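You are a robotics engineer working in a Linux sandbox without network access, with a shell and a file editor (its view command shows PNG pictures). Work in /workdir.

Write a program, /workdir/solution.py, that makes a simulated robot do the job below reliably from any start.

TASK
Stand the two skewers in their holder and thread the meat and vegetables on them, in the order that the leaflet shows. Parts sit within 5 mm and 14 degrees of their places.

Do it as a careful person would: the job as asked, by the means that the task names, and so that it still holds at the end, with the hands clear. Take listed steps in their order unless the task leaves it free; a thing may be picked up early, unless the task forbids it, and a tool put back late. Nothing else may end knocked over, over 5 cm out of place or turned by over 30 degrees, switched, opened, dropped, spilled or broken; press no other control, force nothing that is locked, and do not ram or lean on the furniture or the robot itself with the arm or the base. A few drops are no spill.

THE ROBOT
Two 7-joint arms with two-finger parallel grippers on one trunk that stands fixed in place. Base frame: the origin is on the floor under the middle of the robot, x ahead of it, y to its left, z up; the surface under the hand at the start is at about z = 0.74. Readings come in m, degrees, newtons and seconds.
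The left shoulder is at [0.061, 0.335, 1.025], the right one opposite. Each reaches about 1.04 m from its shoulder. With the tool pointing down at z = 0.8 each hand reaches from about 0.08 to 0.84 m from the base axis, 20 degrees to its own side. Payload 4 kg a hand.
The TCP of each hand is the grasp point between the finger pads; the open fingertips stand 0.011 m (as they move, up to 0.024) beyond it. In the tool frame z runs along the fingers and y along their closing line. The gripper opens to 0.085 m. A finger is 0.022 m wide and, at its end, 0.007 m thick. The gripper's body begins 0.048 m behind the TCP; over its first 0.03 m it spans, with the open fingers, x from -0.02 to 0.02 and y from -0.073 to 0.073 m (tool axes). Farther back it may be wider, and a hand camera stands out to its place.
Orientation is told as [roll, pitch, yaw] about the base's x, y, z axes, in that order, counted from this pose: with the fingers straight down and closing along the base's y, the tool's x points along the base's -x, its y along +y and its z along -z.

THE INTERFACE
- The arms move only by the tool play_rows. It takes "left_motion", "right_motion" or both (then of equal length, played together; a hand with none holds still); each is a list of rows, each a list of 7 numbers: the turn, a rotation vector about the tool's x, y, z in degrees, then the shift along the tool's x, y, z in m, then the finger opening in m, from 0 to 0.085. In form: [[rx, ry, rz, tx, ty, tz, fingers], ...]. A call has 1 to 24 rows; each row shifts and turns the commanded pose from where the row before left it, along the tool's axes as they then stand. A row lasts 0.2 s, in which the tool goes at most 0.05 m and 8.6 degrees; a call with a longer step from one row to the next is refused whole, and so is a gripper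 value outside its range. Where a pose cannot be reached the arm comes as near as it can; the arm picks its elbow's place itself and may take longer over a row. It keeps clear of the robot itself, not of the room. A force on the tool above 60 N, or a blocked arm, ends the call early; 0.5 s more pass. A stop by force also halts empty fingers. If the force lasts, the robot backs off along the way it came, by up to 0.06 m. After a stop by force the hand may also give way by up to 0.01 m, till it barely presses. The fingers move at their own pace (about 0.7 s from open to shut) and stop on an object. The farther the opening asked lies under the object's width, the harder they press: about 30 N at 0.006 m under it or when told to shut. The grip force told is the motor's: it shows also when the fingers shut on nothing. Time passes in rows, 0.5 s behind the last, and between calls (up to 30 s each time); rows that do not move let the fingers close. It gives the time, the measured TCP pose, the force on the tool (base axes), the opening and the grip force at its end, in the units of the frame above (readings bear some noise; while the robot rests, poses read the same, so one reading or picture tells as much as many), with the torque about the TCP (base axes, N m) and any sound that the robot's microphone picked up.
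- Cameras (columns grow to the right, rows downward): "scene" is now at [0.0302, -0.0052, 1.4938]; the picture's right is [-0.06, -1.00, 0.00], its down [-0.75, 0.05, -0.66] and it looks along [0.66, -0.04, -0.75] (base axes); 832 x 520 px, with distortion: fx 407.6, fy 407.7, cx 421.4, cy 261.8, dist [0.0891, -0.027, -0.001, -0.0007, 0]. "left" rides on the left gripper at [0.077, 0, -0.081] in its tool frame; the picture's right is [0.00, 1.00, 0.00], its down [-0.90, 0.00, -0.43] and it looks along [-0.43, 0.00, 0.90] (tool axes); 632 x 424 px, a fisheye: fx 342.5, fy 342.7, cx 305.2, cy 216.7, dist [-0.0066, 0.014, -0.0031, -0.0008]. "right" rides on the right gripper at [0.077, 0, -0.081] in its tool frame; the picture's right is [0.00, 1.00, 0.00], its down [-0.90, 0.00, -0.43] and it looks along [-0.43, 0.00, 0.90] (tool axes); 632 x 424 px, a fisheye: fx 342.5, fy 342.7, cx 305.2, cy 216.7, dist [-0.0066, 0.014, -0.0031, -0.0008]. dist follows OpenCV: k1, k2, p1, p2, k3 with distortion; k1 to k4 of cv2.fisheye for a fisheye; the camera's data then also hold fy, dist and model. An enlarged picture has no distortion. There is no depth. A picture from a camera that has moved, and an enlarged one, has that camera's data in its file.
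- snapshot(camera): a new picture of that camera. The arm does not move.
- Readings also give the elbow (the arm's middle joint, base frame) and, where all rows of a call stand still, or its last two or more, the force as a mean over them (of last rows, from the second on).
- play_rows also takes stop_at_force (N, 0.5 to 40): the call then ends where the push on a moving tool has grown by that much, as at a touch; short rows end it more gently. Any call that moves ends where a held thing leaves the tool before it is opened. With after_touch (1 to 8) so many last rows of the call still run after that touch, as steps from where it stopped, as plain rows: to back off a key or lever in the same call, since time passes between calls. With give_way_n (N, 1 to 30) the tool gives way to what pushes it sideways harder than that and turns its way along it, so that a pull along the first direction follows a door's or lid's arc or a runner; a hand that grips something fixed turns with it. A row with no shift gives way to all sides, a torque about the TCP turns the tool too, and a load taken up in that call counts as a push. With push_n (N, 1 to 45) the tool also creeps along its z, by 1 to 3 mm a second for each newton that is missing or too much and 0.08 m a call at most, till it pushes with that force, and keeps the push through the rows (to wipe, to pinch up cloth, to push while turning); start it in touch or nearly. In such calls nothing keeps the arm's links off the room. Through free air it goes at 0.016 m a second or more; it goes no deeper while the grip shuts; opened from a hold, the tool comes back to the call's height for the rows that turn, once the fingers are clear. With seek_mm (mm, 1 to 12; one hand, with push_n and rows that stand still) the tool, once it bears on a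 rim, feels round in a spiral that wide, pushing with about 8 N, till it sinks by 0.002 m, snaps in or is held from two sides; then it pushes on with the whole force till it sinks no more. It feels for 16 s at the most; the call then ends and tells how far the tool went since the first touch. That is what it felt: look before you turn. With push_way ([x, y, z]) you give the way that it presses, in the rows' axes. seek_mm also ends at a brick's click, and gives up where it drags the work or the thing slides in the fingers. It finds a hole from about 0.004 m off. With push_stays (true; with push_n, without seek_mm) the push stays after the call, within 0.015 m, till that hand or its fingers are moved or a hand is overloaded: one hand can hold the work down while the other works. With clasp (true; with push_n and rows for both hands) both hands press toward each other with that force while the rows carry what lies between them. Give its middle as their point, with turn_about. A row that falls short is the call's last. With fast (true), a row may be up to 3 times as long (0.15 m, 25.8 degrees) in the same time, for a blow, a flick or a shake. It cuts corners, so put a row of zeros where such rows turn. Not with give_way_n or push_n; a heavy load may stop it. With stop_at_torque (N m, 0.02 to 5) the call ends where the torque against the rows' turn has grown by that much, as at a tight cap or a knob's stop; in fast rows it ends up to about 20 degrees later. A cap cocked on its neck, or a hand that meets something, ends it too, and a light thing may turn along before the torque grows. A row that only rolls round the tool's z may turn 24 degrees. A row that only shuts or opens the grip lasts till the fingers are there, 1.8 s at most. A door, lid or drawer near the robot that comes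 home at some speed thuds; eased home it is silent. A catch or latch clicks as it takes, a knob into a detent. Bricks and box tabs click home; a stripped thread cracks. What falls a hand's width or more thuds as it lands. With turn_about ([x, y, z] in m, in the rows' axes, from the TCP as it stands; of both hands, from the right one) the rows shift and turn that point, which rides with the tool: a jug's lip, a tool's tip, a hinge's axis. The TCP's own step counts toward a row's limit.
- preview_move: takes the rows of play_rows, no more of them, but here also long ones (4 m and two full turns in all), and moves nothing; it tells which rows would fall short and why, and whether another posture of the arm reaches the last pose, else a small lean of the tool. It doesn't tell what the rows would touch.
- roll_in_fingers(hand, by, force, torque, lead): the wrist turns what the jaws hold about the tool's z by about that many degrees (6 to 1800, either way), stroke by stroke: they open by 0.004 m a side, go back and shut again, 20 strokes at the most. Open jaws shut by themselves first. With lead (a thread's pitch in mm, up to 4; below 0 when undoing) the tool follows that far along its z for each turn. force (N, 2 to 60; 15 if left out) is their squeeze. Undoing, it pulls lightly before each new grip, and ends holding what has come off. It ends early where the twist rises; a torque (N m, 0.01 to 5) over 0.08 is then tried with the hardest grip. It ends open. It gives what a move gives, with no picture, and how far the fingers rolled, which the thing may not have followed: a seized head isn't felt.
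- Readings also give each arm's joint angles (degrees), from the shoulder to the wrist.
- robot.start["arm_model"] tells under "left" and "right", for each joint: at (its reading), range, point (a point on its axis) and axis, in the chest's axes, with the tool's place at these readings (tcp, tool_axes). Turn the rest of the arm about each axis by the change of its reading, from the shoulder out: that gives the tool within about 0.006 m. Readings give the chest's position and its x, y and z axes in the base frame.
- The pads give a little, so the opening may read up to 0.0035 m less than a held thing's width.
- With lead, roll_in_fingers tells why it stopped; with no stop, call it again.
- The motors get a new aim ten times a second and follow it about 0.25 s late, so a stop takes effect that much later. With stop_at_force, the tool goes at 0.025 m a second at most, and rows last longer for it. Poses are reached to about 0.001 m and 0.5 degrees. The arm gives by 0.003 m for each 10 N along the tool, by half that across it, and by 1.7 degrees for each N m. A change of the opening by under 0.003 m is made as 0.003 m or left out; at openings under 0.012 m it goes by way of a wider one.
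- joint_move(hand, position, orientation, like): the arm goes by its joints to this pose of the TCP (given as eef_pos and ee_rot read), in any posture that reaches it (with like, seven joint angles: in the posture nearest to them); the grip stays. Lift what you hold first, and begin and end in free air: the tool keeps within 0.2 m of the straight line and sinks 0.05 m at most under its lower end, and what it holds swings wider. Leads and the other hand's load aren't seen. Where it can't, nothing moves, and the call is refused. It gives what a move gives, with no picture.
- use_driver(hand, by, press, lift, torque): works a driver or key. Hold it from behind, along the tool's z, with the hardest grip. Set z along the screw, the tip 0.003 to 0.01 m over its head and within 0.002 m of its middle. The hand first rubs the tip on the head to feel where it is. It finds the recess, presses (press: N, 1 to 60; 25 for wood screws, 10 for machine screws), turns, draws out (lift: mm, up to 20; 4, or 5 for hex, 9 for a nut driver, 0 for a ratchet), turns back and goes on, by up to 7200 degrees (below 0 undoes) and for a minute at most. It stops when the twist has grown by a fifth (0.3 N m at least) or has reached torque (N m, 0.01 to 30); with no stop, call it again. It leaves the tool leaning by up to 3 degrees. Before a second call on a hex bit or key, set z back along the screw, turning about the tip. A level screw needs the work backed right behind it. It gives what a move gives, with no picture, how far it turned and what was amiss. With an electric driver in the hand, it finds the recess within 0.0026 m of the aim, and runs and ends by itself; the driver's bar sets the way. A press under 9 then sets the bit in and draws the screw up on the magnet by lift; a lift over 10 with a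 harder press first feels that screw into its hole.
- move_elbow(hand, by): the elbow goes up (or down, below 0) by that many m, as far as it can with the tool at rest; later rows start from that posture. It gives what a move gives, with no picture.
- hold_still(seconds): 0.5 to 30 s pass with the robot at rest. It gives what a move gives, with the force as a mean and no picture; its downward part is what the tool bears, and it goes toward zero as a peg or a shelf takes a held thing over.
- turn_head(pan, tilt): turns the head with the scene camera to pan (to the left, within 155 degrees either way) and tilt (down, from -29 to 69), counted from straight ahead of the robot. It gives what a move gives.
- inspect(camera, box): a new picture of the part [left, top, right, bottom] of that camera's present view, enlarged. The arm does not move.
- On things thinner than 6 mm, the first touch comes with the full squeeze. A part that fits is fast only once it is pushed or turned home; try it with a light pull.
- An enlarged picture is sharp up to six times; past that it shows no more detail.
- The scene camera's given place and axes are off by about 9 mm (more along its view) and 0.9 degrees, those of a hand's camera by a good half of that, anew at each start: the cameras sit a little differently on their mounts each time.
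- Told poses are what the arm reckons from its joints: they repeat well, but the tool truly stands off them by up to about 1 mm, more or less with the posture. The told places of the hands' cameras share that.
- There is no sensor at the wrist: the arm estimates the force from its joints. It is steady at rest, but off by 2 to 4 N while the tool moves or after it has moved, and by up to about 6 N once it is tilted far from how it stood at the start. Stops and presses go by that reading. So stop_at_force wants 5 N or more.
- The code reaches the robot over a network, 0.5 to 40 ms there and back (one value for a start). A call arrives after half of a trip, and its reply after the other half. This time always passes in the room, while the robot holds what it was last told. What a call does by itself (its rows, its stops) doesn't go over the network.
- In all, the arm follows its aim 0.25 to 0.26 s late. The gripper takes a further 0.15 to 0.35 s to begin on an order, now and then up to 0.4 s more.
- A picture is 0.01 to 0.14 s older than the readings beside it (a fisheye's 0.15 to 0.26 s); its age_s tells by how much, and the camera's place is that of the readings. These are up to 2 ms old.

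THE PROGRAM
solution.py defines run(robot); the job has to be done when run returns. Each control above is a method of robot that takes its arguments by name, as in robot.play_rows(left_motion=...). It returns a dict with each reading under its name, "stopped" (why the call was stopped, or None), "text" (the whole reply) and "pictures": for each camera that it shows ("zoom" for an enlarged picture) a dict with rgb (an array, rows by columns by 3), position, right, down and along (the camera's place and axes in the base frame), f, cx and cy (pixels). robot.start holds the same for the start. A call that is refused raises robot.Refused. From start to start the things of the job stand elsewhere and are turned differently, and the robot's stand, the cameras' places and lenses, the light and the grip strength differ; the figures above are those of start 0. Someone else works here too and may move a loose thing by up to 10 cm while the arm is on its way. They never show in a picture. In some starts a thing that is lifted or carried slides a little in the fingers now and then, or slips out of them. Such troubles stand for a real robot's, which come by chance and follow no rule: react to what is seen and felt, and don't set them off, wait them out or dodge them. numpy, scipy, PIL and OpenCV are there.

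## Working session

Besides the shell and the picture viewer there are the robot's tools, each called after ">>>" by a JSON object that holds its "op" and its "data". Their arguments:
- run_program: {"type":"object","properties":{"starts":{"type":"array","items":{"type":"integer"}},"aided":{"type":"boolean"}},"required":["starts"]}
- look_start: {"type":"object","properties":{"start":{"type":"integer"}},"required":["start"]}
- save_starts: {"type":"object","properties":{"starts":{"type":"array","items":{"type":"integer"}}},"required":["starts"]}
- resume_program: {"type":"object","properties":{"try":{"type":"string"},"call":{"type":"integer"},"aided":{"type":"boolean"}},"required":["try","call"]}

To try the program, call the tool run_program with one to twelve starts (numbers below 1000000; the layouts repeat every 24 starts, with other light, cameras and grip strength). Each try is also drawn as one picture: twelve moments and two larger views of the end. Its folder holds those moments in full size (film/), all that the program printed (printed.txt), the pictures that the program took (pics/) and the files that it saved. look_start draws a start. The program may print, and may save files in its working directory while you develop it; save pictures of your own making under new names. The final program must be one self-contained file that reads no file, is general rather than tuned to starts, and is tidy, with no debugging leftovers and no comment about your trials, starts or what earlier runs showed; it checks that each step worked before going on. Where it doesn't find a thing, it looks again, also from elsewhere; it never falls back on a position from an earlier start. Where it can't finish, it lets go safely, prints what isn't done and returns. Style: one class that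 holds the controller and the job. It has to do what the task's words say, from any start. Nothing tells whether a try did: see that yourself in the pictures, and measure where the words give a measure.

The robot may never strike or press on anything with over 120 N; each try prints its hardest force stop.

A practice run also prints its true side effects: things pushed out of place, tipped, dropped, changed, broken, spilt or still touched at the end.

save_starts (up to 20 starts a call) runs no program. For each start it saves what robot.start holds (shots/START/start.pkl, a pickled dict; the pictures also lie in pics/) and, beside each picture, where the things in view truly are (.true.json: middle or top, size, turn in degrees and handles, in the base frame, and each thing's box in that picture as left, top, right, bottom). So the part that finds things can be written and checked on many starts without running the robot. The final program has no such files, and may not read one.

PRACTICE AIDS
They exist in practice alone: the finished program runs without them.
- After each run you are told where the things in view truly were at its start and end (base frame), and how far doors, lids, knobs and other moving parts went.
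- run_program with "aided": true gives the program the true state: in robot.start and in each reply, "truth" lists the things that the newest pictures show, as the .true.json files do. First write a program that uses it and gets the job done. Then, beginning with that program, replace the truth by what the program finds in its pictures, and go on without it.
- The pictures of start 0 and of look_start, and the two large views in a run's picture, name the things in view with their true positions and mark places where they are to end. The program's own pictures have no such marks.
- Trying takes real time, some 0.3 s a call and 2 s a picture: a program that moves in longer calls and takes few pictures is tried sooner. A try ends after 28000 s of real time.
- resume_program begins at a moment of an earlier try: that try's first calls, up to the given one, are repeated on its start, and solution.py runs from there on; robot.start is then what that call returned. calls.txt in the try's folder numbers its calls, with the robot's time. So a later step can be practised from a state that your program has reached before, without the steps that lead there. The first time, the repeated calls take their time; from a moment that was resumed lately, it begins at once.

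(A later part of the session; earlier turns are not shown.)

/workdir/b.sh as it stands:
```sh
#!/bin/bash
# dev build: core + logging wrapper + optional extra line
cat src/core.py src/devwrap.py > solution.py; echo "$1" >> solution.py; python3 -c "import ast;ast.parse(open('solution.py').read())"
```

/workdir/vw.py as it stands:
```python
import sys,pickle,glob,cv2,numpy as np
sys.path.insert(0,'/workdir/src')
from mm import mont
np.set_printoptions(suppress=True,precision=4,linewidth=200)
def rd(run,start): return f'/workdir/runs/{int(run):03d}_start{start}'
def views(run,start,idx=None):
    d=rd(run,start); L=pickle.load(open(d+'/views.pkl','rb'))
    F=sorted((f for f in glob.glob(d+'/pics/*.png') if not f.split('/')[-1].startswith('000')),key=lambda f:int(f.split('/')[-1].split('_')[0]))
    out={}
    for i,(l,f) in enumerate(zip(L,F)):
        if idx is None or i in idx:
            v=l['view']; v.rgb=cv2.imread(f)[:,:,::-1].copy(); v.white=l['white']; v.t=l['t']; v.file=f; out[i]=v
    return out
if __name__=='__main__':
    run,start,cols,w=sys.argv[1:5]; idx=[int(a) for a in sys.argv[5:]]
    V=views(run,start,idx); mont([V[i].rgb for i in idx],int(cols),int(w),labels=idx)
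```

>>> {"op": "run_program", "data": {"starts": [84,85,86,87,88,90,91,92,93,94,95,100]}}

```text
start 84: the program ran to its end; ended at 1159 s after 716 calls; force stops 0; side effects: none; picture: runs/039_start84/film.png
truly, at the start (base frame, m): beech-handled skewer middle [0.556, -0.103, 0.759], turned 180.0 degrees; beech-handled skewer middle [0.604, -0.103, 0.759], turned -180.0 degrees; lamb cube middle [0.701, -0.07, 0.76], turned 120.0 degrees; onion chunk middle [0.647, -0.372, 0.761], turned -51.0 degrees; lamb cube middle [0.646, 0.287, 0.766], turned 173.0 degrees; pepper chunk middle [0.585, -0.373, 0.762], turned 39.0 degrees; lamb cube middle [0.766, 0.336, 0.766], turned -48.0 degrees; chicken cube middle [0.749, 0.142, 0.765], turned 69.0 degrees; pepper chunk middle [0.648, -0.483, 0.762], turned 108.0 degrees; chicken cube middle [0.507, 0.06, 0.754], turned 4.0 degrees; small tomato middle [0.672, -0.228, 0.755], turned -47.0 degrees; chicken cube middle [0.78, 0.271, 0.765], turned -75.0 degrees; blue prep board middle [0.678, -0.377, 0.746], turned -97.0 degrees; white prep board middle [0.658, 0.232, 0.746], turned -87.0 degrees
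truly, at the end (base frame, m): beech-handled skewer middle [0.72, -0.16, 0.853], turned -93.0 degrees; beech-handled skewer middle [0.72, -0.04, 0.853], turned -90.0 degrees; lamb cube middle [0.72, -0.04, 0.822], turned 88.0 degrees; onion chunk middle [0.72, -0.04, 0.845], turned 89.0 degrees; lamb cube middle [0.72, -0.04, 0.868], turned 90.0 degrees; pepper chunk middle [0.72, -0.16, 0.845], turned -94.0 degrees; lamb cube middle [0.72, -0.04, 0.916], turned -93.0 degrees; chicken cube middle [0.72, -0.16, 0.868], turned 85.0 degrees; pepper chunk middle [0.72, -0.04, 0.892], turned -90.0 degrees; chicken cube middle [0.72, -0.16, 0.821], turned 87.0 degrees; small tomato middle [0.72, -0.161, 0.896], turned -93.0 degrees; chicken cube middle [0.72, -0.16, 0.924], turned -92.0 degrees; white prep board middle [0.658, 0.232, 0.746], turned -87.0 degrees; blue prep board middle [0.678, -0.377, 0.746], turned -97.0 degrees
Both skewers stand and are threaded.

start 85: the program ran to its end; ended at 1126 s after 720 calls; force stops 0; side effects: none; picture: runs/039_start85/film.png
truly, at the start (base frame, m): beech-handled skewer middle [0.556, -0.103, 0.759], turned 180.0 degrees; beech-handled skewer middle [0.604, -0.103, 0.759], turned -180.0 degrees; lamb cube middle [0.788, 0.05, 0.758], turned -152.0 degrees; onion chunk middle [0.519, -0.288, 0.749], turned 168.0 degrees; lamb cube middle [0.764, 0.121, 0.766], turned -11.0 degrees; pepper chunk middle [0.758, -0.482, 0.762], turned 139.0 degrees; lamb cube middle [0.694, 0.089, 0.766], turned 46.0 degrees; chicken cube middle [0.53, 0.213, 0.754], turned -148.0 degrees; pepper chunk middle [0.611, -0.257, 0.752], turned 28.0 degrees; chicken cube middle [0.732, -0.128, 0.76], turned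 116.0 degrees; small tomato middle [0.753, -0.397, 0.766], turned -51.0 degrees; chicken cube middle [0.843, 0.259, 0.754], turned 139.0 degrees; white prep board middle [0.685, 0.19, 0.746], turned -90.0 degrees; blue prep board middle [0.672, -0.391, 0.746], turned -87.0 degrees
truly, at the end (base frame, m): beech-handled skewer middle [0.72, -0.16, 0.853], turned -90.0 degrees; beech-handled skewer middle [0.72, -0.04, 0.853], turned -90.0 degrees; lamb cube middle [0.72, -0.04, 0.822], turned -94.0 degrees; onion chunk middle [0.72, -0.04, 0.845], turned 84.0 degrees; lamb cube middle [0.72, -0.04, 0.916], turned -94.0 degrees; pepper chunk middle [0.72, -0.041, 0.892], turned 90.0 degrees; lamb cube middle [0.72, -0.04, 0.868], turned -94.0 degrees; chicken cube middle [0.72, -0.159, 0.868], turned -92.0 degrees; pepper chunk middle [0.721, -0.159, 0.845], turned -91.0 degrees; chicken cube middle [0.72, -0.159, 0.821], turned -91.0 degrees; small tomato middle [0.72, -0.16, 0.896], turned -91.0 degrees; chicken cube middle [0.72, -0.16, 0.924], turned 88.0 degrees; white prep board middle [0.685, 0.19, 0.746], turned -90.0 degrees; blue prep board middle [0.672, -0.391, 0.746], turned -87.0 degrees
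the chicken is not where it was
Both skewers stand and are threaded.

start 86: the program ran to its end; ended at 1261 s after 820 calls; force stops 0; side effects: none; picture: runs/039_start86/film.png
truly, at the start (base frame, m): beech-handled skewer middle [0.556, -0.103, 0.759], turned 180.0 degrees; beech-handled skewer middle [0.604, -0.103, 0.759], turned -180.0 degrees; lamb cube middle [0.673, 0.232, 0.766], turned 111.0 degrees; onion chunk middle [0.712, -0.436, 0.761], turned 154.0 degrees; lamb cube middle [0.7, 0.358, 0.754], turned 68.0 degrees; pepper chunk middle [0.594, -0.269, 0.75], turned -142.0 degrees; lamb cube middle [0.695, 0.134, 0.766], turned 132.0 degrees; chicken cube middle [0.801, 0.299, 0.765], turned -172.0 degrees; pepper chunk middle [0.753, -0.072, 0.756], turned -121.0 degrees; chicken cube middle [0.58, 0.232, 0.765], turned 135.0 degrees; small tomato middle [0.712, -0.505, 0.766], turned 122.0 degrees; chicken cube middle [0.616, 0.293, 0.765], turned -126.0 degrees; white prep board middle [0.69, 0.216, 0.746], turned -96.0 degrees; blue prep board middle [0.684, -0.422, 0.746], turned -98.0 degrees
truly, at the end (base frame, m): beech-handled skewer middle [0.72, -0.16, 0.853], turned -90.0 degrees; beech-handled skewer middle [0.72, -0.04, 0.853], turned -91.0 degrees; lamb cube middle [0.72, -0.04, 0.868], turned 90.0 degrees; onion chunk middle [0.72, -0.041, 0.845], turned -93.0 degrees; lamb cube middle [0.72, -0.04, 0.916], turned 89.0 degrees; pepper chunk middle [0.72, -0.04, 0.892], turned -92.0 degrees; lamb cube middle [0.72, -0.04, 0.822], turned 90.0 degrees; chicken cube middle [0.719, -0.16, 0.924], turned 89.0 degrees; pepper chunk middle [0.72, -0.16, 0.845], turned -91.0 degrees; chicken cube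 middle [0.719, -0.16, 0.821], turned 90.0 degrees; small tomato middle [0.719, -0.16, 0.896], turned -90.0 degrees; chicken cube middle [0.72, -0.16, 0.868], turned -91.0 degrees; blue prep board middle [0.684, -0.422, 0.746], turned -98.0 degrees; white prep board middle [0.69, 0.216, 0.746], turned -96.0 degrees
the right hand found nothing to hold
what the right hand carried slipped out
Both skewers stand and are threaded.

start 87: the program ran to its end; ended at 1153 s after 714 calls; force stops 0; side effects: none; picture: runs/039_start87/film.png
truly, at the start (base frame, m): beech-handled skewer middle [0.556, -0.053, 0.759], turned 180.0 degrees; beech-handled skewer middle [0.604, -0.053, 0.759], turned -180.0 degrees; lamb cube middle [0.639, 0.177, 0.766], turned 35.0 degrees; onion chunk middle [0.739, -0.03, 0.755], turned -111.0 degrees; lamb cube middle [0.687, 0.273, 0.766], turned 88.0 degrees; pepper chunk middle [0.501, -0.219, 0.75], turned -97.0 degrees; lamb cube middle [0.693, 0.405, 0.754], turned 69.0 degrees; chicken cube middle [0.574, 0.096, 0.754], turned -91.0 degrees; pepper chunk middle [0.787, -0.385, 0.762], turned 84.0 degrees; chicken cube middle [0.753, 0.302, 0.765], turned 160.0 degrees; small tomato middle [0.599, -0.426, 0.766], turned 21.0 degrees; chicken cube middle [0.719, 0.045, 0.76], turned -124.0 degrees; white prep board middle [0.649, 0.227, 0.746], turned -97.0 degrees
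truly, at the end (base frame, m): beech-handled skewer middle [0.72, -0.11, 0.853], turned -90.0 degrees; beech-handled skewer middle [0.72, 0.01, 0.853], turned -90.0 degrees; lamb cube middle [0.719, 0.01, 0.822], turned 90.0 degrees; onion chunk middle [0.719, 0.01, 0.845], turned -94.0 degrees; lamb cube middle [0.719, 0.009, 0.868], turned 90.0 degrees; pepper chunk middle [0.72, -0.11, 0.845], turned -93.0 degrees; lamb cube middle [0.72, 0.01, 0.916], turned 89.0 degrees; chicken cube middle [0.72, -0.11, 0.868], turned -88.0 degrees; pepper chunk middle [0.719, 0.009, 0.892], turned 91.0 degrees; chicken cube middle [0.721, -0.11, 0.924], turned 88.0 degrees; small tomato middle [0.72, -0.11, 0.896], turned -91.0 degrees; chicken cube middle [0.72, -0.109, 0.821], turned 89.0 degrees; blue prep board middle [0.701, -0.364, 0.746], turned -88.0 degrees; white prep board middle [0.649, 0.227, 0.746], turned -97.0 degrees
Both skewers stand and are threaded.

start 88: the program ran to its end; ended at 1264 s after 798 calls; force stops 0; side effects: none; picture: runs/039_start88/film.png
truly, at the start (base frame, m): beech-handled skewer middle [0.556, -0.103, 0.759], turned 180.0 degrees; beech-handled skewer middle [0.604, -0.103, 0.759], turned -180.0 degrees; lamb cube middle [0.837, 0.246, 0.754], turned -49.0 degrees; onion chunk middle [0.816, -0.105, 0.749], turned 170.0 degrees; lamb cube middle [0.653, 0.147, 0.766], turned 159.0 degrees; pepper chunk middle [0.759, -0.458, 0.762], turned -92.0 degrees; lamb cube middle [0.51, 0.089, 0.754], turned 28.0 degrees; chicken cube middle [0.588, 0.078, 0.754], turned -65.0 degrees; pepper chunk middle [0.672, -0.303, 0.762], turned -106.0 degrees; chicken cube middle [0.566, 0.298, 0.765], turned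 173.0 degrees; small tomato middle [0.674, -0.516, 0.766], turned -109.0 degrees; chicken cube middle [0.742, 0.148, 0.765], turned 116.0 degrees; white prep board middle [0.649, 0.223, 0.746], turned -88.0 degrees; blue prep board middle [0.672, -0.414, 0.746], turned -102.0 degrees
truly, at the end (base frame, m): beech-handled skewer middle [0.72, -0.16, 0.853], turned -89.0 degrees; beech-handled skewer middle [0.72, -0.04, 0.853], turned -90.0 degrees; lamb cube middle [0.72, -0.039, 0.916], turned -94.0 degrees; onion chunk middle [0.72, -0.039, 0.845], turned 85.0 degrees; lamb cube middle [0.72, -0.04, 0.822], turned 89.0 degrees; pepper chunk middle [0.72, -0.039, 0.892], turned -89.0 degrees; lamb cube middle [0.72, -0.04, 0.868], turned -93.0 degrees; chicken cube middle [0.72, -0.159, 0.821], turned 91.0 degrees; pepper chunk middle [0.72, -0.159, 0.845], turned -91.0 degrees; chicken cube middle [0.72, -0.159, 0.924], turned -91.0 degrees; small tomato middle [0.72, -0.159, 0.896], turned -91.0 degrees; chicken cube middle [0.72, -0.159, 0.868], turned 87.0 degrees; white prep board middle [0.649, 0.223, 0.746], turned -88.0 degrees; blue prep board middle [0.672, -0.414, 0.746], turned -102.0 degrees
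what the right hand carried slipped out
what the right hand carried slipped out
what the right hand carried slipped out
Both skewers stand and are threaded.

start 90: the program ran to its end; ended at 1236 s after 776 calls; force stops 0; side effects: none; picture: runs/039_start90/film.png
truly, at the start (base frame, m): beech-handled skewer middle [0.556, -0.053, 0.759], turned 180.0 degrees; beech-handled skewer middle [0.604, -0.053, 0.759], turned -180.0 degrees; lamb cube middle [0.51, 0.195, 0.754], turned 162.0 degrees; onion chunk middle [0.537, -0.327, 0.749], turned -167.0 degrees; lamb cube middle [0.749, 0.027, 0.76], turned -33.0 degrees; pepper chunk middle [0.624, -0.346, 0.762], turned -115.0 degrees; lamb cube middle [0.774, 0.387, 0.766], turned 120.0 degrees; chicken cube middle [0.731, 0.135, 0.754], turned 87.0 degrees; pepper chunk middle [0.704, -0.491, 0.762], turned -54.0 degrees; chicken cube middle [0.524, 0.299, 0.755], turned 103.0 degrees; small tomato middle [0.805, -0.41, 0.766], turned -9.0 degrees; chicken cube middle [0.693, 0.34, 0.765], turned -59.0 degrees; blue prep board middle [0.697, -0.388, 0.746], turned -92.0 degrees; white prep board middle [0.686, 0.272, 0.746], turned -87.0 degrees
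truly, at the end (base frame, m): beech-handled skewer middle [0.72, -0.11, 0.853], turned -90.0 degrees; beech-handled skewer middle [0.72, 0.01, 0.853], turned -90.0 degrees; lamb cube middle [0.72, 0.01, 0.868], turned -93.0 degrees; onion chunk middle [0.72, 0.01, 0.845], turned -93.0 degrees; lamb cube middle [0.72, 0.01, 0.822], turned -91.0 degrees; pepper chunk middle [0.72, -0.11, 0.845], turned -91.0 degrees; lamb cube middle [0.721, 0.009, 0.916], turned 89.0 degrees; chicken cube middle [0.72, -0.11, 0.821], turned -90.0 degrees; pepper chunk middle [0.72, 0.009, 0.892], turned -90.0 degrees; chicken cube middle [0.72, -0.11, 0.868], turned 89.0 degrees; small tomato middle [0.72, -0.11, 0.896], turned 90.0 degrees; chicken cube middle [0.72, -0.11, 0.924], turned -92.0 degrees; blue prep board middle [0.697, -0.388, 0.746], turned -92.0 degrees; white prep board middle [0.686, 0.272, 0.746], turned -87.0 degrees
there is no way to move the lamb
the right hand found nothing to hold
the chicken has moved
the chicken has moved
Both skewers stand and are threaded.

start 91: the program ran to its end; ended at 1111 s after 703 calls; force stops 0; side effects: none; picture: runs/039_start91/film.png
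truly, at the start (base frame, m): beech-handled skewer middle [0.556, -0.103, 0.759], turned 180.0 degrees; beech-handled skewer middle [0.604, -0.103, 0.759], turned -180.0 degrees; lamb cube middle [0.796, -0.162, 0.754], turned 152.0 degrees; onion chunk middle [0.783, -0.333, 0.761], turned -39.0 degrees; lamb cube middle [0.554, 0.304, 0.766], turned -119.0 degrees; pepper chunk middle [0.714, -0.19, 0.756], turned 89.0 degrees; lamb cube middle [0.69, -0.031, 0.76], turned 111.0 degrees; chicken cube middle [0.698, 0.101, 0.759], turned 53.0 degrees; pepper chunk middle [0.567, -0.55, 0.762], turned -92.0 degrees; chicken cube middle [0.652, 0.038, 0.754], turned 120.0 degrees; small tomato middle [0.67, -0.242, 0.755], turned 4.0 degrees; chicken cube middle [0.732, -0.1, 0.76], turned -139.0 degrees; white prep board middle [0.644, 0.229, 0.746], turned -82.0 degrees; blue prep board middle [0.673, -0.438, 0.746], turned -91.0 degrees
truly, at the end (base frame, m): beech-handled skewer middle [0.72, -0.16, 0.853], turned -90.0 degrees; beech-handled skewer middle [0.72, -0.04, 0.853], turned -90.0 degrees; lamb cube middle [0.72, -0.04, 0.822], turned 90.0 degrees; onion chunk middle [0.72, -0.041, 0.845], turned 88.0 degrees; lamb cube middle [0.72, -0.041, 0.916], turned -94.0 degrees; pepper chunk middle [0.72, -0.16, 0.845], turned -95.0 degrees; lamb cube middle [0.72, -0.041, 0.868], turned 88.0 degrees; chicken cube middle [0.719, -0.16, 0.924], turned 87.0 degrees; pepper chunk middle [0.72, -0.041, 0.892], turned -91.0 degrees; chicken cube middle [0.719, -0.16, 0.868], turned 87.0 degrees; small tomato middle [0.719, -0.16, 0.896], turned -91.0 degrees; chicken cube middle [0.72, -0.16, 0.821], turned 87.0 degrees; blue prep board middle [0.673,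 -0.438, 0.746], turned -91.0 degrees; white prep board middle [0.644, 0.228, 0.746], turned -82.0 degrees
Both skewers stand and are threaded.

start 92: the program ran to its end; ended at 1100 s after 714 calls; force stops 0; side effects: none; picture: runs/039_start92/film.png
truly, at the start (base frame, m): beech-handled skewer middle [0.556, -0.103, 0.759], turned 180.0 degrees; beech-handled skewer middle [0.604, -0.103, 0.759], turned -180.0 degrees; lamb cube middle [0.764, 0.045, 0.754], turned -112.0 degrees; onion chunk middle [0.692, -0.312, 0.761], turned 100.0 degrees; lamb cube middle [0.533, 0.184, 0.754], turned -103.0 degrees; pepper chunk middle [0.563, -0.473, 0.762], turned 52.0 degrees; lamb cube middle [0.509, -0.004, 0.754], turned 104.0 degrees; chicken cube middle [0.655, 0.286, 0.765], turned -130.0 degrees; pepper chunk middle [0.508, -0.374, 0.755], turned -131.0 degrees; chicken cube middle [0.741, -0.099, 0.76], turned -2.0 degrees; small tomato middle [0.829, -0.341, 0.754], turned 167.0 degrees; chicken cube middle [0.686, 0.129, 0.765], turned 158.0 degrees; blue prep board middle [0.657, -0.43, 0.746], turned -80.0 degrees; white prep board middle [0.697, 0.209, 0.746], turned -91.0 degrees
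truly, at the end (base frame, m): beech-handled skewer middle [0.72, -0.16, 0.853], turned -90.0 degrees; beech-handled skewer middle [0.72, -0.04, 0.853], turned -90.0 degrees; lamb cube middle [0.72, -0.039, 0.822], turned -91.0 degrees; onion chunk middle [0.72, -0.04, 0.845], turned 88.0 degrees; lamb cube middle [0.72, -0.039, 0.868], turned -93.0 degrees; pepper chunk middle [0.72, -0.04, 0.892], turned 89.0 degrees; lamb cube middle [0.72, -0.041, 0.916], turned 90.0 degrees; chicken cube middle [0.72, -0.16, 0.924], turned 90.0 degrees; pepper chunk middle [0.72, -0.161, 0.845], turned -91.0 degrees; chicken cube middle [0.72, -0.16, 0.821], turned 91.0 degrees; small tomato middle [0.72, -0.16, 0.896], turned -91.0 degrees; chicken cube middle [0.72, -0.16, 0.868], turned -90.0 degrees; blue prep board middle [0.657, -0.43, 0.746], turned -80.0 degrees; white prep board middle [0.697, 0.209, 0.746], turned -91.0 degrees
what the right hand carried slipped out
the pepper is not where it was
Both skewers stand and are threaded.

start 93: the program ran to its end; ended at 127 s after 74 calls; force stops 0; side effects: none; picture: runs/039_start93/film.png
truly, at the start (base frame, m): beech-handled skewer middle [0.556, -0.103, 0.759], turned 180.0 degrees; beech-handled skewer middle [0.604, -0.103, 0.759], turned -180.0 degrees; lamb cube middle [0.687, 0.185, 0.766], turned -154.0 degrees; onion chunk middle [0.506, -0.326, 0.749], turned -35.0 degrees; lamb cube middle [0.626, 0.037, 0.757], turned -120.0 degrees; pepper chunk middle [0.586, -0.277, 0.75], turned 61.0 degrees; lamb cube middle [0.62, 0.155, 0.766], turned -49.0 degrees; chicken cube middle [0.673, 0.082, 0.765], turned 16.0 degrees; pepper chunk middle [0.731, -0.076, 0.756],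 turned -154.0 degrees; chicken cube middle [0.62, 0.34, 0.754], turned -41.0 degrees; small tomato middle [0.682, -0.338, 0.766], turned 111.0 degrees; chicken cube middle [0.709, -0.01, 0.76], turned 78.0 degrees; white prep board middle [0.661, 0.2, 0.746], turned -80.0 degrees
truly, at the end (base frame, m): beech-handled skewer middle [0.556, -0.103, 0.759], turned 180.0 degrees; beech-handled skewer middle [0.604, -0.103, 0.759], turned -180.0 degrees; lamb cube middle [0.687, 0.185, 0.766], turned -154.0 degrees; onion chunk middle [0.506, -0.326, 0.749], turned -35.0 degrees; lamb cube middle [0.626, 0.037, 0.757], turned -120.0 degrees; pepper chunk middle [0.586, -0.277, 0.75], turned 61.0 degrees; lamb cube middle [0.62, 0.155, 0.766], turned -49.0 degrees; chicken cube middle [0.673, 0.082, 0.765], turned 16.0 degrees; pepper chunk middle [0.723, -0.107, 0.756], turned -153.0 degrees; chicken cube middle [0.62, 0.34, 0.754], turned -41.0 degrees; small tomato middle [0.682, -0.338, 0.766], turned 111.0 degrees; chicken cube middle [0.63, -0.361, 0.765], turned -135.0 degrees; skewer leaflet middle [0.947, -0.188, 0.873], turned -88.0 degrees; white prep board middle [0.661, 0.2, 0.746], turned -80.0 degrees; blue prep board middle [0.692, -0.411, 0.746], turned -86.0 degrees
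the fingers met something on their way to the pepper
the left arm has no free way
the left arm has no free way
the left arm has no free way
the left arm has no free way
the left arm has no free way
the left arm has no free way
the left arm has no free way
the left arm has no free way
the left arm has no free way
the left arm has no free way
the left arm has no free way
the left arm has no free way
the left arm has no free way
the left arm has no free way
the left arm has no free way
the left arm has no free way
Not done: only 0 of the skewers stand, and no food is threaded

start 94: the program ran to its end; ended at 1507 s after 932 calls; force stops 0; side effects: none; picture: runs/039_start94/film.png
truly, at the start (base frame, m): beech-handled skewer middle [0.556, -0.103, 0.759], turned 180.0 degrees; beech-handled skewer middle [0.604, -0.103, 0.759], turned -180.0 degrees; lamb cube middle [0.698, -0.062, 0.76], turned 97.0 degrees; onion chunk middle [0.669, 0.002, 0.752], turned -178.0 degrees; lamb cube middle [0.604, 0.262, 0.766], turned -18.0 degrees; pepper chunk middle [0.502, -0.425, 0.75], turned 43.0 degrees; lamb cube middle [0.689, -0.12, 0.76], turned 56.0 degrees; chicken cube middle [0.752, 0.273, 0.765], turned 176.0 degrees; pepper chunk middle [0.743, -0.236, 0.75], turned 178.0 degrees; chicken cube middle [0.786, 0.008, 0.754], turned 140.0 degrees; small tomato middle [0.78, -0.087, 0.755], turned -56.0 degrees; chicken cube middle [0.681, 0.348, 0.754], turned 179.0 degrees; blue prep board middle [0.647, -0.37, 0.746], turned -91.0 degrees; white prep board middle [0.685, 0.19, 0.746], turned -90.0 degrees
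truly, at the end (base frame, m): beech-handled skewer middle [0.72, -0.16, 0.853], turned -90.0 degrees; beech-handled skewer middle [0.72, -0.04, 0.853], turned -91.0 degrees; lamb cube middle [0.72, -0.041, 0.822], turned 91.0 degrees; onion chunk middle [0.72, -0.041, 0.845], turned -91.0 degrees; lamb cube middle [0.719, -0.041, 0.868], turned -94.0 degrees; pepper chunk middle [0.72, -0.04, 0.892], turned -91.0 degrees; lamb cube middle [0.72, -0.041, 0.916], turned 89.0 degrees; chicken cube middle [0.719, -0.16, 0.868], turned -90.0 degrees; pepper chunk middle [0.72, -0.16, 0.845], turned 90.0 degrees; chicken cube middle [0.72, -0.16, 0.821], turned -91.0 degrees; small tomato middle [0.72, -0.16, 0.896], turned 93.0 degrees; chicken cube middle [0.72, -0.16, 0.924], turned 89.0 degrees; white prep board middle [0.685, 0.19, 0.746], turned -90.0 degrees; blue prep board middle [0.647, -0.37, 0.746], turned -91.0 degrees
the tomato is not where it was
what the left hand carried slipped out
what the left hand carried slipped out
Both skewers stand and are threaded.

start 95: the program ran to its end; ended at 1590 s after 969 calls; force stops 0; side effects: none; picture: runs/039_start95/film.png
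truly, at the start (base frame, m): beech-handled skewer middle [0.556, -0.103, 0.759], turned 180.0 degrees; beech-handled skewer middle [0.604, -0.103, 0.759], turned -180.0 degrees; lamb cube middle [0.806, -0.043, 0.754], turned 114.0 degrees; onion chunk middle [0.532, -0.465, 0.761], turned 114.0 degrees; lamb cube middle [0.649, 0.034, 0.755], turned 172.0 degrees; pepper chunk middle [0.695, -0.493, 0.762], turned -50.0 degrees; lamb cube middle [0.498, 0.18, 0.754], turned -121.0 degrees; chicken cube middle [0.582, 0.298, 0.765], turned -112.0 degrees; pepper chunk middle [0.73, -0.091, 0.756], turned -116.0 degrees; chicken cube middle [0.781, 0.273, 0.765], turned -6.0 degrees; small tomato middle [0.786, -0.241, 0.755], turned 1.0 degrees; chicken cube middle [0.571, 0.114, 0.765], turned 163.0 degrees; white prep board middle [0.648, 0.186, 0.746], turned -96.0 degrees; blue prep board middle [0.651, -0.416, 0.746], turned -96.0 degrees
truly, at the end (base frame, m): beech-handled skewer middle [0.72, -0.16, 0.853], turned -90.0 degrees; beech-handled skewer middle [0.72, -0.04, 0.853], turned -90.0 degrees; lamb cube middle [0.72, -0.04, 0.822], turned 90.0 degrees; onion chunk middle [0.721, -0.04, 0.845], turned 88.0 degrees; lamb cube middle [0.72, -0.04, 0.868], turned 92.0 degrees; pepper chunk middle [0.721, -0.039, 0.892], turned 90.0 degrees; lamb cube middle [0.72, -0.04, 0.916], turned -95.0 degrees; chicken cube middle [0.72, -0.161, 0.924], turned 88.0 degrees; pepper chunk middle [0.72, -0.161, 0.845], turned 90.0 degrees; chicken cube middle [0.72, -0.161, 0.868], turned -93.0 degrees; small tomato middle [0.72, -0.161, 0.896], turned -90.0 degrees; chicken cube middle [0.72, -0.16, 0.821], turned -94.0 degrees; blue prep board middle [0.651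, -0.416, 0.746], turned -96.0 degrees; white prep board middle [0.648, 0.186, 0.746], turned -96.0 degrees
what the right hand carried slipped out
what the right hand carried slipped out
what the right hand carried slipped out
what the left hand carried slipped out
what the left hand carried slipped out
Both skewers stand and are threaded.

start 100: the program ran to its end; ended at 1185 s after 783 calls; force stops 0; side effects: none; picture: runs/039_start100/film.png
truly, at the start (base frame, m): beech-handled skewer middle [0.556, -0.103, 0.759], turned 180.0 degrees; beech-handled skewer middle [0.604, -0.103, 0.759], turned -180.0 degrees; lamb cube middle [0.669, -0.13, 0.757], turned -49.0 degrees; onion chunk middle [0.636, -0.51, 0.754], turned 106.0 degrees; lamb cube middle [0.628, 0.256, 0.766], turned 10.0 degrees; pepper chunk middle [0.744, -0.137, 0.756], turned -159.0 degrees; lamb cube middle [0.807, -0.132, 0.754], turned 76.0 degrees; chicken cube middle [0.667, 0.337, 0.765], turned 1.0 degrees; pepper chunk middle [0.701, -0.333, 0.762], turned 52.0 degrees; chicken cube middle [0.746, 0.083, 0.755], turned 11.0 degrees; small tomato middle [0.733, -0.407, 0.766], turned -123.0 degrees; chicken cube middle [0.7, 0.213, 0.765], turned 47.0 degrees; white prep board middle [0.66, 0.219, 0.746], turned -81.0 degrees; blue prep board middle [0.667, -0.378, 0.746], turned -104.0 degrees
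truly, at the end (base frame, m): beech-handled skewer middle [0.72, -0.16, 0.853], turned -91.0 degrees; beech-handled skewer middle [0.72, -0.04, 0.853], turned -90.0 degrees; lamb cube middle [0.72, -0.041, 0.868], turned -94.0 degrees; onion chunk middle [0.72, -0.041, 0.845], turned 87.0 degrees; lamb cube middle [0.72, -0.041, 0.916], turned -94.0 degrees; pepper chunk middle [0.72, -0.16, 0.845], turned 88.0 degrees; lamb cube middle [0.72, -0.041, 0.822], turned 91.0 degrees; chicken cube middle [0.72, -0.159, 0.924], turned 88.0 degrees; pepper chunk middle [0.72, -0.041, 0.892], turned -91.0 degrees; chicken cube middle [0.72, -0.16, 0.821], turned 90.0 degrees; small tomato middle [0.72, -0.159, 0.896], turned -89.0 degrees; chicken cube middle [0.72, -0.16, 0.868], turned 88.0 degrees; white prep board middle [0.66, 0.219, 0.746], turned -81.0 degrees; blue prep board middle [0.667, -0.378, 0.746], turned -104.0 degrees
the pepper has slid in the fingers
what the left hand carried slipped out
the lamb has slid in the fingers
Both skewers stand and are threaded.
```

```bash
cd /workdir && tail -22 runs/039_start93/calls.txt | cut -c1-330; ls runs/039_start93/pics | tail -12; ls runs/039_start93
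```

```text
53 90.2 s play_rows
54 91.3 s play_rows
55 92.0 s play_rows
56 93.3 s play_rows
57 98.7 s play_rows
58 101.0 s play_rows
59 103.7 s play_rows
60 104.8 s play_rows
61 106.2 s play_rows
62 111.2 s play_rows
63 111.2 s inspect
64 111.2 s inspect
65 114.8 s play_rows
66 114.9 s inspect
67 117.5 s play_rows
68 117.5 s inspect
69 120.3 s play_rows
70 122.3 s play_rows
71 122.3 s inspect
72 125.0 s play_rows
73 126.1 s play_rows
74 127.5 s play_rows
065_zoom.json
065_zoom.png
080_zoom.json
080_zoom.png
081_zoom.json
081_zoom.png
083_zoom.json
083_zoom.png
086_zoom.json
086_zoom.png
089_zoom.json
089_zoom.png
calls.txt
film
film.png
pics
printed.txt
solution.py
```

View /workdir/runs/039_start93/film.png

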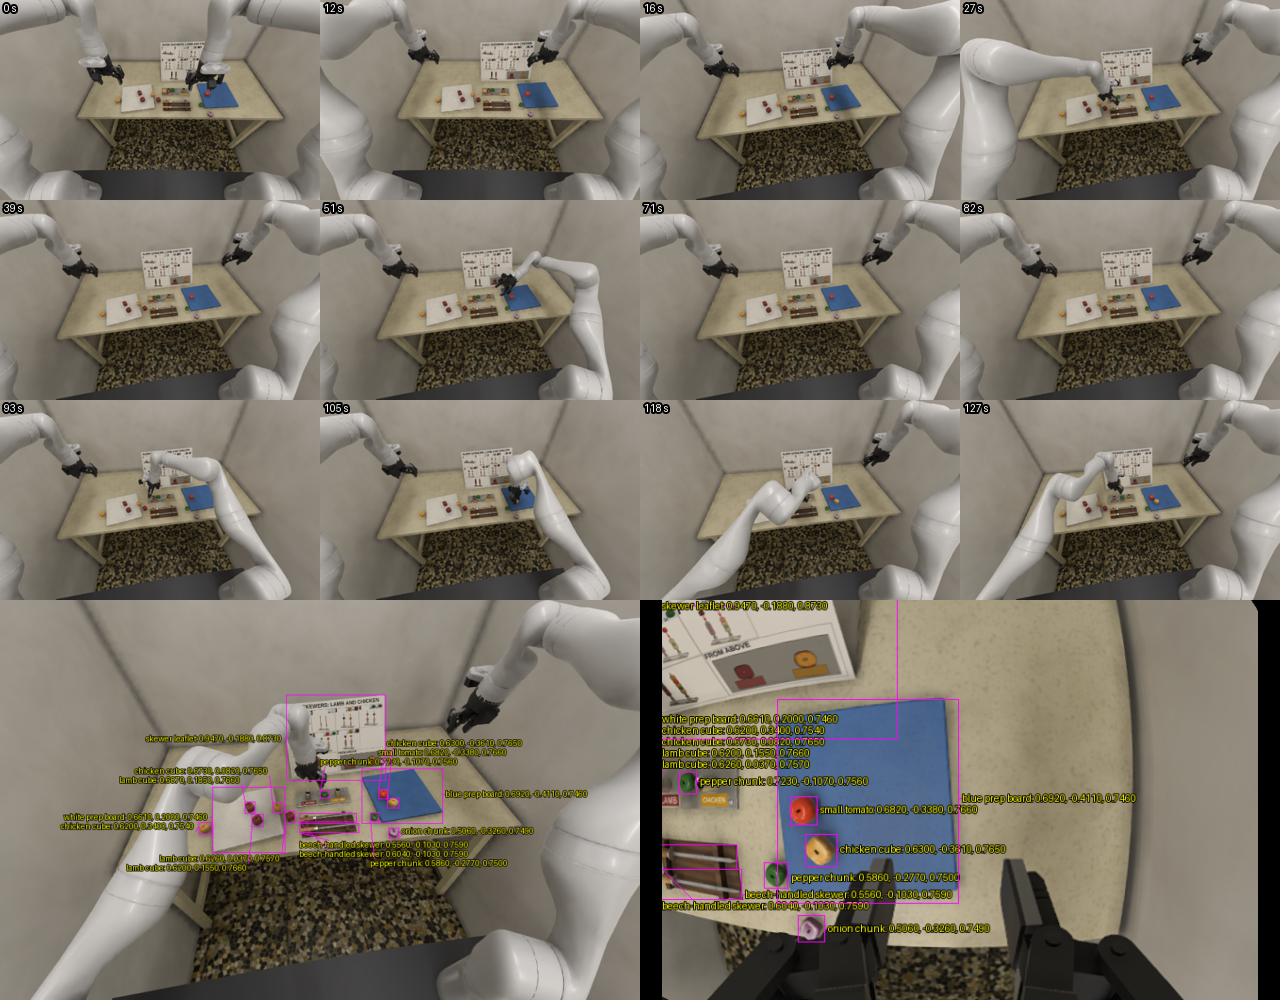

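```bash
cd /workdir && cat src/devwrap.py && cat rs.py && cat tb.sh && ./b.sh "_OPT['stop']=lambda s: s.now['t']>200 or len(_TROUBLE)>3"
```

```text
# ======================= dev wrapper (not part of the final program) =======================
import contextlib as _cl, pickle as _pk, time as _tm, traceback as _tb, copy as _cp, builtins as _bi
np.set_printoptions(suppress=True, precision=4, linewidth=200)
_LOG = []; _T0 = _tm.time(); _OPT = {}
def _fmt(v):
    if isinstance(v, SimpleNamespace):
        return '{' + ' '.join('%s=%s' % (k, _fmt(x)) for k, x in vars(v).items() if k in ('kind', 'centre', 'flat', 'hand', 'pose', 'hold', 'width', 'cost', 'put_tilt', 'middle', 'way', 'socket', 'camera', 'laid', 'strength') and not (k == 'centre' and hasattr(v, 'rgb'))) + (' tilt=%.0f yaw=%.0f' % (angle(v.axes[:, 2], UP), bearing(v.axes[:, 0])) if hasattr(v, 'kind') and v.axes is not None else '') + '}'
    if isinstance(v, np.ndarray):
        if v.shape == (6,): return '[%.1f %.1f %.1f|%.0f %.0f %.0f]' % (*(v[:3] * 1e3), *v[3:])
        return '[' + ' '.join('%.1f' % x for x in v.ravel() * 1e3) + ']' if v.size <= 3 else 'arr'
    if isinstance(v, (list, tuple)): return '(' + ', '.join(_fmt(x) for x in v[:12]) + ')'
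    return '%.4f' % v if isinstance(v, float) else str(v)
def _wrap(name, after=None, before=True):
    f = getattr(Cook, name)
    def g(self, *a, **k):
        if before: print('%.0f/%.0f > %s' % (self.now['t'], _tm.time() - _T0, name), *[_fmt(x) for x in a])
        r = f(self, *a, **k)
        if after: after(self, r, *a, **k)
        return r
    setattr(Cook, name, g)
def _truth(self, name, near):
    T = [t for t in getattr(self, '_tr', None) or [] if name in t['name']]
    if not T: return ''
    t = min(T, key=lambda t: np.linalg.norm(np.array(t['centre']) - near)); return 'TRUE %s err %s yaw %s tilt %s' % (t['centre'], _fmt(near - t['centre']), t['yaw'], t['tilt'])
def _pic(self, r, *a, **k):
    v = _cp.copy(r); v.rgb = None; v.classes = None; _LOG.append(dict(view=v, t=self.now['t'], white=self.whites.get(r.camera)))
    print('   pic', len(_LOG) - 1, r.camera, r.rgb.shape[:2])
def _mv(self, r, hand, way, touch=None, step=.045):
    e = self.pose(hand) - way[-1]; n = self.now
    extra = [l for l in n['text'].split('\n') if not l.startswith(('t:', 'left_', 'right_', 'chest', 'head')) and 'allow a turn' not in l and not l.startswith('stop')]
    print('   mv %.0f' % n['t'], hand[0], len(way), _fmt(way[-1]), 'err', _fmt(e[:3]), 'q', np.round(self.joints(hand)).astype(int), 'ey %.2f' % n[hand + '_elbow'][1], 'g %.1f %.1f' % (n[hand + '_grip_width'] * 1e3, n[hand + '_grip_force']), 'STOP' if n['stopped'] else '')
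def _play(self, r, hand, rows, **k):
    n = self.now
    if n['stopped'] or any(w in n['text'] for w in ('out of reach', 'leant', 'thud', 'sound')): print('   !!', [l[:110] for l in n['text'].split('\n') if not l.startswith(('t:', 'left_', 'right_', 'chest', 'head')) and 'allow a turn' not in l], 'F', n[hand + '_wrist_force'], 'g', n[hand + '_grip_width'], n[hand + '_grip_force'])
    if 'leant' in n['text']: _TROUBLE.append('KNOCK %.0f' % n['t'])
_wrap('snapshot', _pic, False); _wrap('zoom', _pic, False); _wrap('move', _mv, False); _wrap('play', _play, False)
_wrap('fingers', lambda s, r, h, *o: print('   fingers', h[0], _fmt(o), s.now[h + '_grip_width'], s.now[h + '_grip_force']), False)
_wrap('raise_elbow', lambda s, r, h: 'elbow' in s._last and print('   elbow %.0f' % s.now['t'], h, np.round(s.joints(h)).astype(int), s.now[h + '_elbow']), False)
_wrap('prepare', lambda s, r: print('  holder', s.holder, s.sockets, {c: _fmt(m[0] - (0 if c == 'scene' else CAMERA_PLACE)) for c, m in s.mounts.items()}, s.whites))
_wrap('survey', lambda s, r, w: print('  ', ' '.join('%s%s' % (p.kind[:2], np.round(p.centre[:2] * 1e3).astype(int)) for p in s.pieces), _fmt(s.skewers)))
_wrap('examine', lambda s, r, p: print('  ', _fmt(p), _truth(s, p.kind, p.centre)))
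_wrap('examine_skewer', lambda s, r, k: print('  ', _fmt(k), _truth(s, 'beech', k.middle + k.way * (LENGTH - HANDLE) / 2)))
for _n in ('plan_move', 'plan_standing', 'plan_laying', 'skewer_in_hand'): _wrap(_n, lambda s, r, *a: print('  %.0f ->' % (_tm.time() - _T0), _fmt(r)))
_wrap('slot_in_hand', lambda s, r, h, k, e: print('   slot', _fmt(r), 'change', _fmt(r - e), _truth(s, k, s.pose(h)[:3] + axes(s.pose(h)) @ r - UP * FOOD[k][0][2])), False)
_wrap('find_blade', lambda s, r, h: print('  blade', _fmt(s.blades[h]), 'vs socket', _fmt(s.blades[h] - s.sockets[h])))
_go = Cook.go
def _g(self, hand, goal, opening=None, then=()):
    t = _tm.time(); _go(self, hand, goal, opening, then)
_raise = Cook.raise_elbow
def _r(self, hand): self._last = ''; _raise(self, hand)
Cook.raise_elbow = _r
_wrap('untwist', lambda s, r, h: print('   untwisted %.0f' % s.now['t'], np.round(s.joints(h)).astype(int), _fmt(s.pose(h))))
_wrap('follow', lambda s, r, h, st: r or print('   strayed'), False)
_wrap('share', lambda s, r, *a: print('   share %.2f' % r), False)
for _n in ('take', 'put', 'thread', 'stand', 'insert', 'recover', 'square'): _wrap(_n)
_stripe = stripe; _STR = []
def stripe(view, start, end, widths, span):
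    r = _stripe(view, start, end, widths, span)
    if len(widths) > 2 and span > .003: print('   stripe %.3f' % r[0], _fmt(r[1] - (start + end) / 2))
    elif len(widths) == 2: _STR.append(r[0])
    if len(_STR) == 18: print('   stripes %.2f %.2f' % (max(_STR[::2]), max(_STR[1::2]))); _STR.clear()
    return r
class _Spy:
    def __init__(s, robot): s.r = robot; s.start = robot.start; s.Refused = robot.Refused; s.cook = None
    def __getattr__(s, n):
        f = getattr(s.r, n)
        def g(**k):
            r = f(**k); s.cook._last = n
            if n in ('snapshot', 'inspect') and r.get('truth'): s.cook._tr = r['truth']
            return r
        return g
_persist = Cook.persist
def _p(self, done, step, *a):
    if _OPT.get('stop') and _OPT['stop'](self): return False
    def st(*a):
        d = {k: v for k, v in vars(self).items() if k not in ('robot', 'now', 'lenses')}; d['now'] = {k: v for k, v in self.now.items() if k != 'pictures'}
        d['lenses'] = {c: {**p, 'rgb': np.zeros(p['rgb'].shape[:2] + (0,), np.uint8)} for c, p in self.lenses.items()}; d['ground'] = None
        _STATES.append(_pk.dumps(d))
        try: step(*a)
        except RuntimeError as e: _TROUBLE.append('%.0f %s' % (self.now['t'], e)); print('TROUBLE', end=' '); raise
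    return _persist(self, done, st, *a)
Cook.persist = _p; _TROUBLE = []; _STATES = []
def run(robot):
    spy = _Spy(robot); c = spy.cook = Cook(spy); err = ''
    with open('out.txt', 'w', buffering=1) as f, _cl.redirect_stdout(f):
        try: c.run()
        except BaseException: err = _tb.format_exc(); print(err)
        finally: _pk.dump(_LOG, open('views.pkl', 'wb')); _pk.dump(_STATES, open('states.pkl', 'wb'))
    print('t %.0f real %.0f pics %d' % (c.now['t'], _tm.time() - _T0, len(_LOG)), 'standing', len(c.standing), 'threaded', [len(v) for v in c.threaded.values()], _TROUBLE[:14], err[-400:])
"""restore(run,start,t): a Cook in the logged state of the step that was running at time t, with that step's survey."""
from vw import *
from fake import *
import re
from types import SimpleNamespace as NS
def restore(run,start,t):
    st=[pickle.loads(s) for s in pickle.load(open(rd(run,start)+'/states.pkl','rb'))]
    d=[s for s in st if s['now']['t']<=t][-1]; L=open(rd(run,start)+'/out.txt').read().split('\n')
    i=[i for i,l in enumerate(L) if '> survey' in l and int(l.split('/')[0])<=t][-1]
    p=[int(x.split()[1]) for x in L[i:i+300] if x.startswith('   pic') and 'scene' in x][:2]
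    f=Fake(start); c=C.Cook(f); g=c.ground; vars(c).update({k:v for k,v in d.items() if k not in('ground','now')}); c.ground=g
    last={}
    for l in L:
        m=re.match(r'   mv (\d+) (.) .* q \[([^\]]*)\]',l) or re.match(r'   elbow (\d+) (.)\w+ \[([^\]]*)\]',l)
        if m and int(m[1])<=t: last['left' if m[2]=='l' else 'right']=np.array(m[3].split(),float)
    f.q.update(last); f.k.arms=c.arms; c.now=f.reply()
    for h in C.SIDE: c.yaw[h]=180
    V=views(run,start,p); S=[V[i] for i in p]; tb=c.chart(S); c.find_pieces(S,tb)
    if len(c.standing)<2: c.find_skewers(S,tb)
    return f,c,S
def show(c,S,extra=None):
    im=np.clip((c.heights()-.738)*6000,0,255).astype(np.uint8)
    flat=np.max([C.sample(v,v.rgb,C.lifted(C.MAP,C.TABLE)) for v in S],0)
    cv2.imwrite('v/a.png',np.vstack([flat[::-1,::-1],np.dstack([im]*3)[::-1,::-1]])[:,:,::-1])
#!/bin/bash
# tb.sh run start [before] : context of troubles
grep -v "   pic\|   elbow" runs/$(printf %03d $1)_start$2/out.txt | grep -B${3:-8} -A${4:-0} "TROUBLE" | sed 's/ err \[[^]]*\] q \[[^]]*\] ey [-0-9.]*//; s/; the commanded pose.*//' | cut -c1-${5:-190}
```

>>> {"op": "run_program", "data": {"starts": [93], "aided": true}}

```text
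start 93: the program ran to its end; ended at 204 s after 120 calls; force stops 0; side effects: none; picture: runs/040_start93/film.png
truly, at the start (base frame, m): beech-handled skewer middle [0.556, -0.103, 0.759], turned 180.0 degrees; beech-handled skewer middle [0.604, -0.103, 0.759], turned -180.0 degrees; lamb cube middle [0.687, 0.185, 0.766], turned -154.0 degrees; onion chunk middle [0.506, -0.326, 0.749], turned -35.0 degrees; lamb cube middle [0.626, 0.037, 0.757], turned -120.0 degrees; pepper chunk middle [0.586, -0.277, 0.75], turned 61.0 degrees; lamb cube middle [0.62, 0.155, 0.766], turned -49.0 degrees; chicken cube middle [0.673, 0.082, 0.765], turned 16.0 degrees; pepper chunk middle [0.731, -0.076, 0.756], turned -154.0 degrees; chicken cube middle [0.62, 0.34, 0.754], turned -41.0 degrees; small tomato middle [0.682, -0.338, 0.766], turned 111.0 degrees; chicken cube middle [0.709, -0.01, 0.76], turned 78.0 degrees; white prep board middle [0.661, 0.2, 0.746], turned -80.0 degrees
truly, at the end (base frame, m): beech-handled skewer middle [0.556, -0.103, 0.759], turned 180.0 degrees; beech-handled skewer middle [0.72, -0.04, 0.853], turned -90.0 degrees; lamb cube middle [0.687, 0.185, 0.766], turned -154.0 degrees; onion chunk middle [0.506, -0.326, 0.749], turned -35.0 degrees; lamb cube middle [0.626, 0.037, 0.757], turned -120.0 degrees; pepper chunk middle [0.586, -0.277, 0.75], turned 61.0 degrees; lamb cube middle [0.62, 0.155, 0.766], turned -49.0 degrees; chicken cube middle [0.673, 0.082, 0.765], turned 16.0 degrees; pepper chunk middle [0.629, 0.222, 0.762], turned -59.0 degrees; chicken cube middle [0.62, 0.34, 0.754], turned -41.0 degrees; small tomato middle [0.682, -0.338, 0.766], turned 111.0 degrees; chicken cube middle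 [0.633, -0.359, 0.765], turned 20.0 degrees; blue prep board middle [0.692, -0.411, 0.746], turned -86.0 degrees; white prep board middle [0.661, 0.2, 0.746], turned -80.0 degrees
t 204 real 309 pics 36 standing 1 threaded [0, 0] []
```

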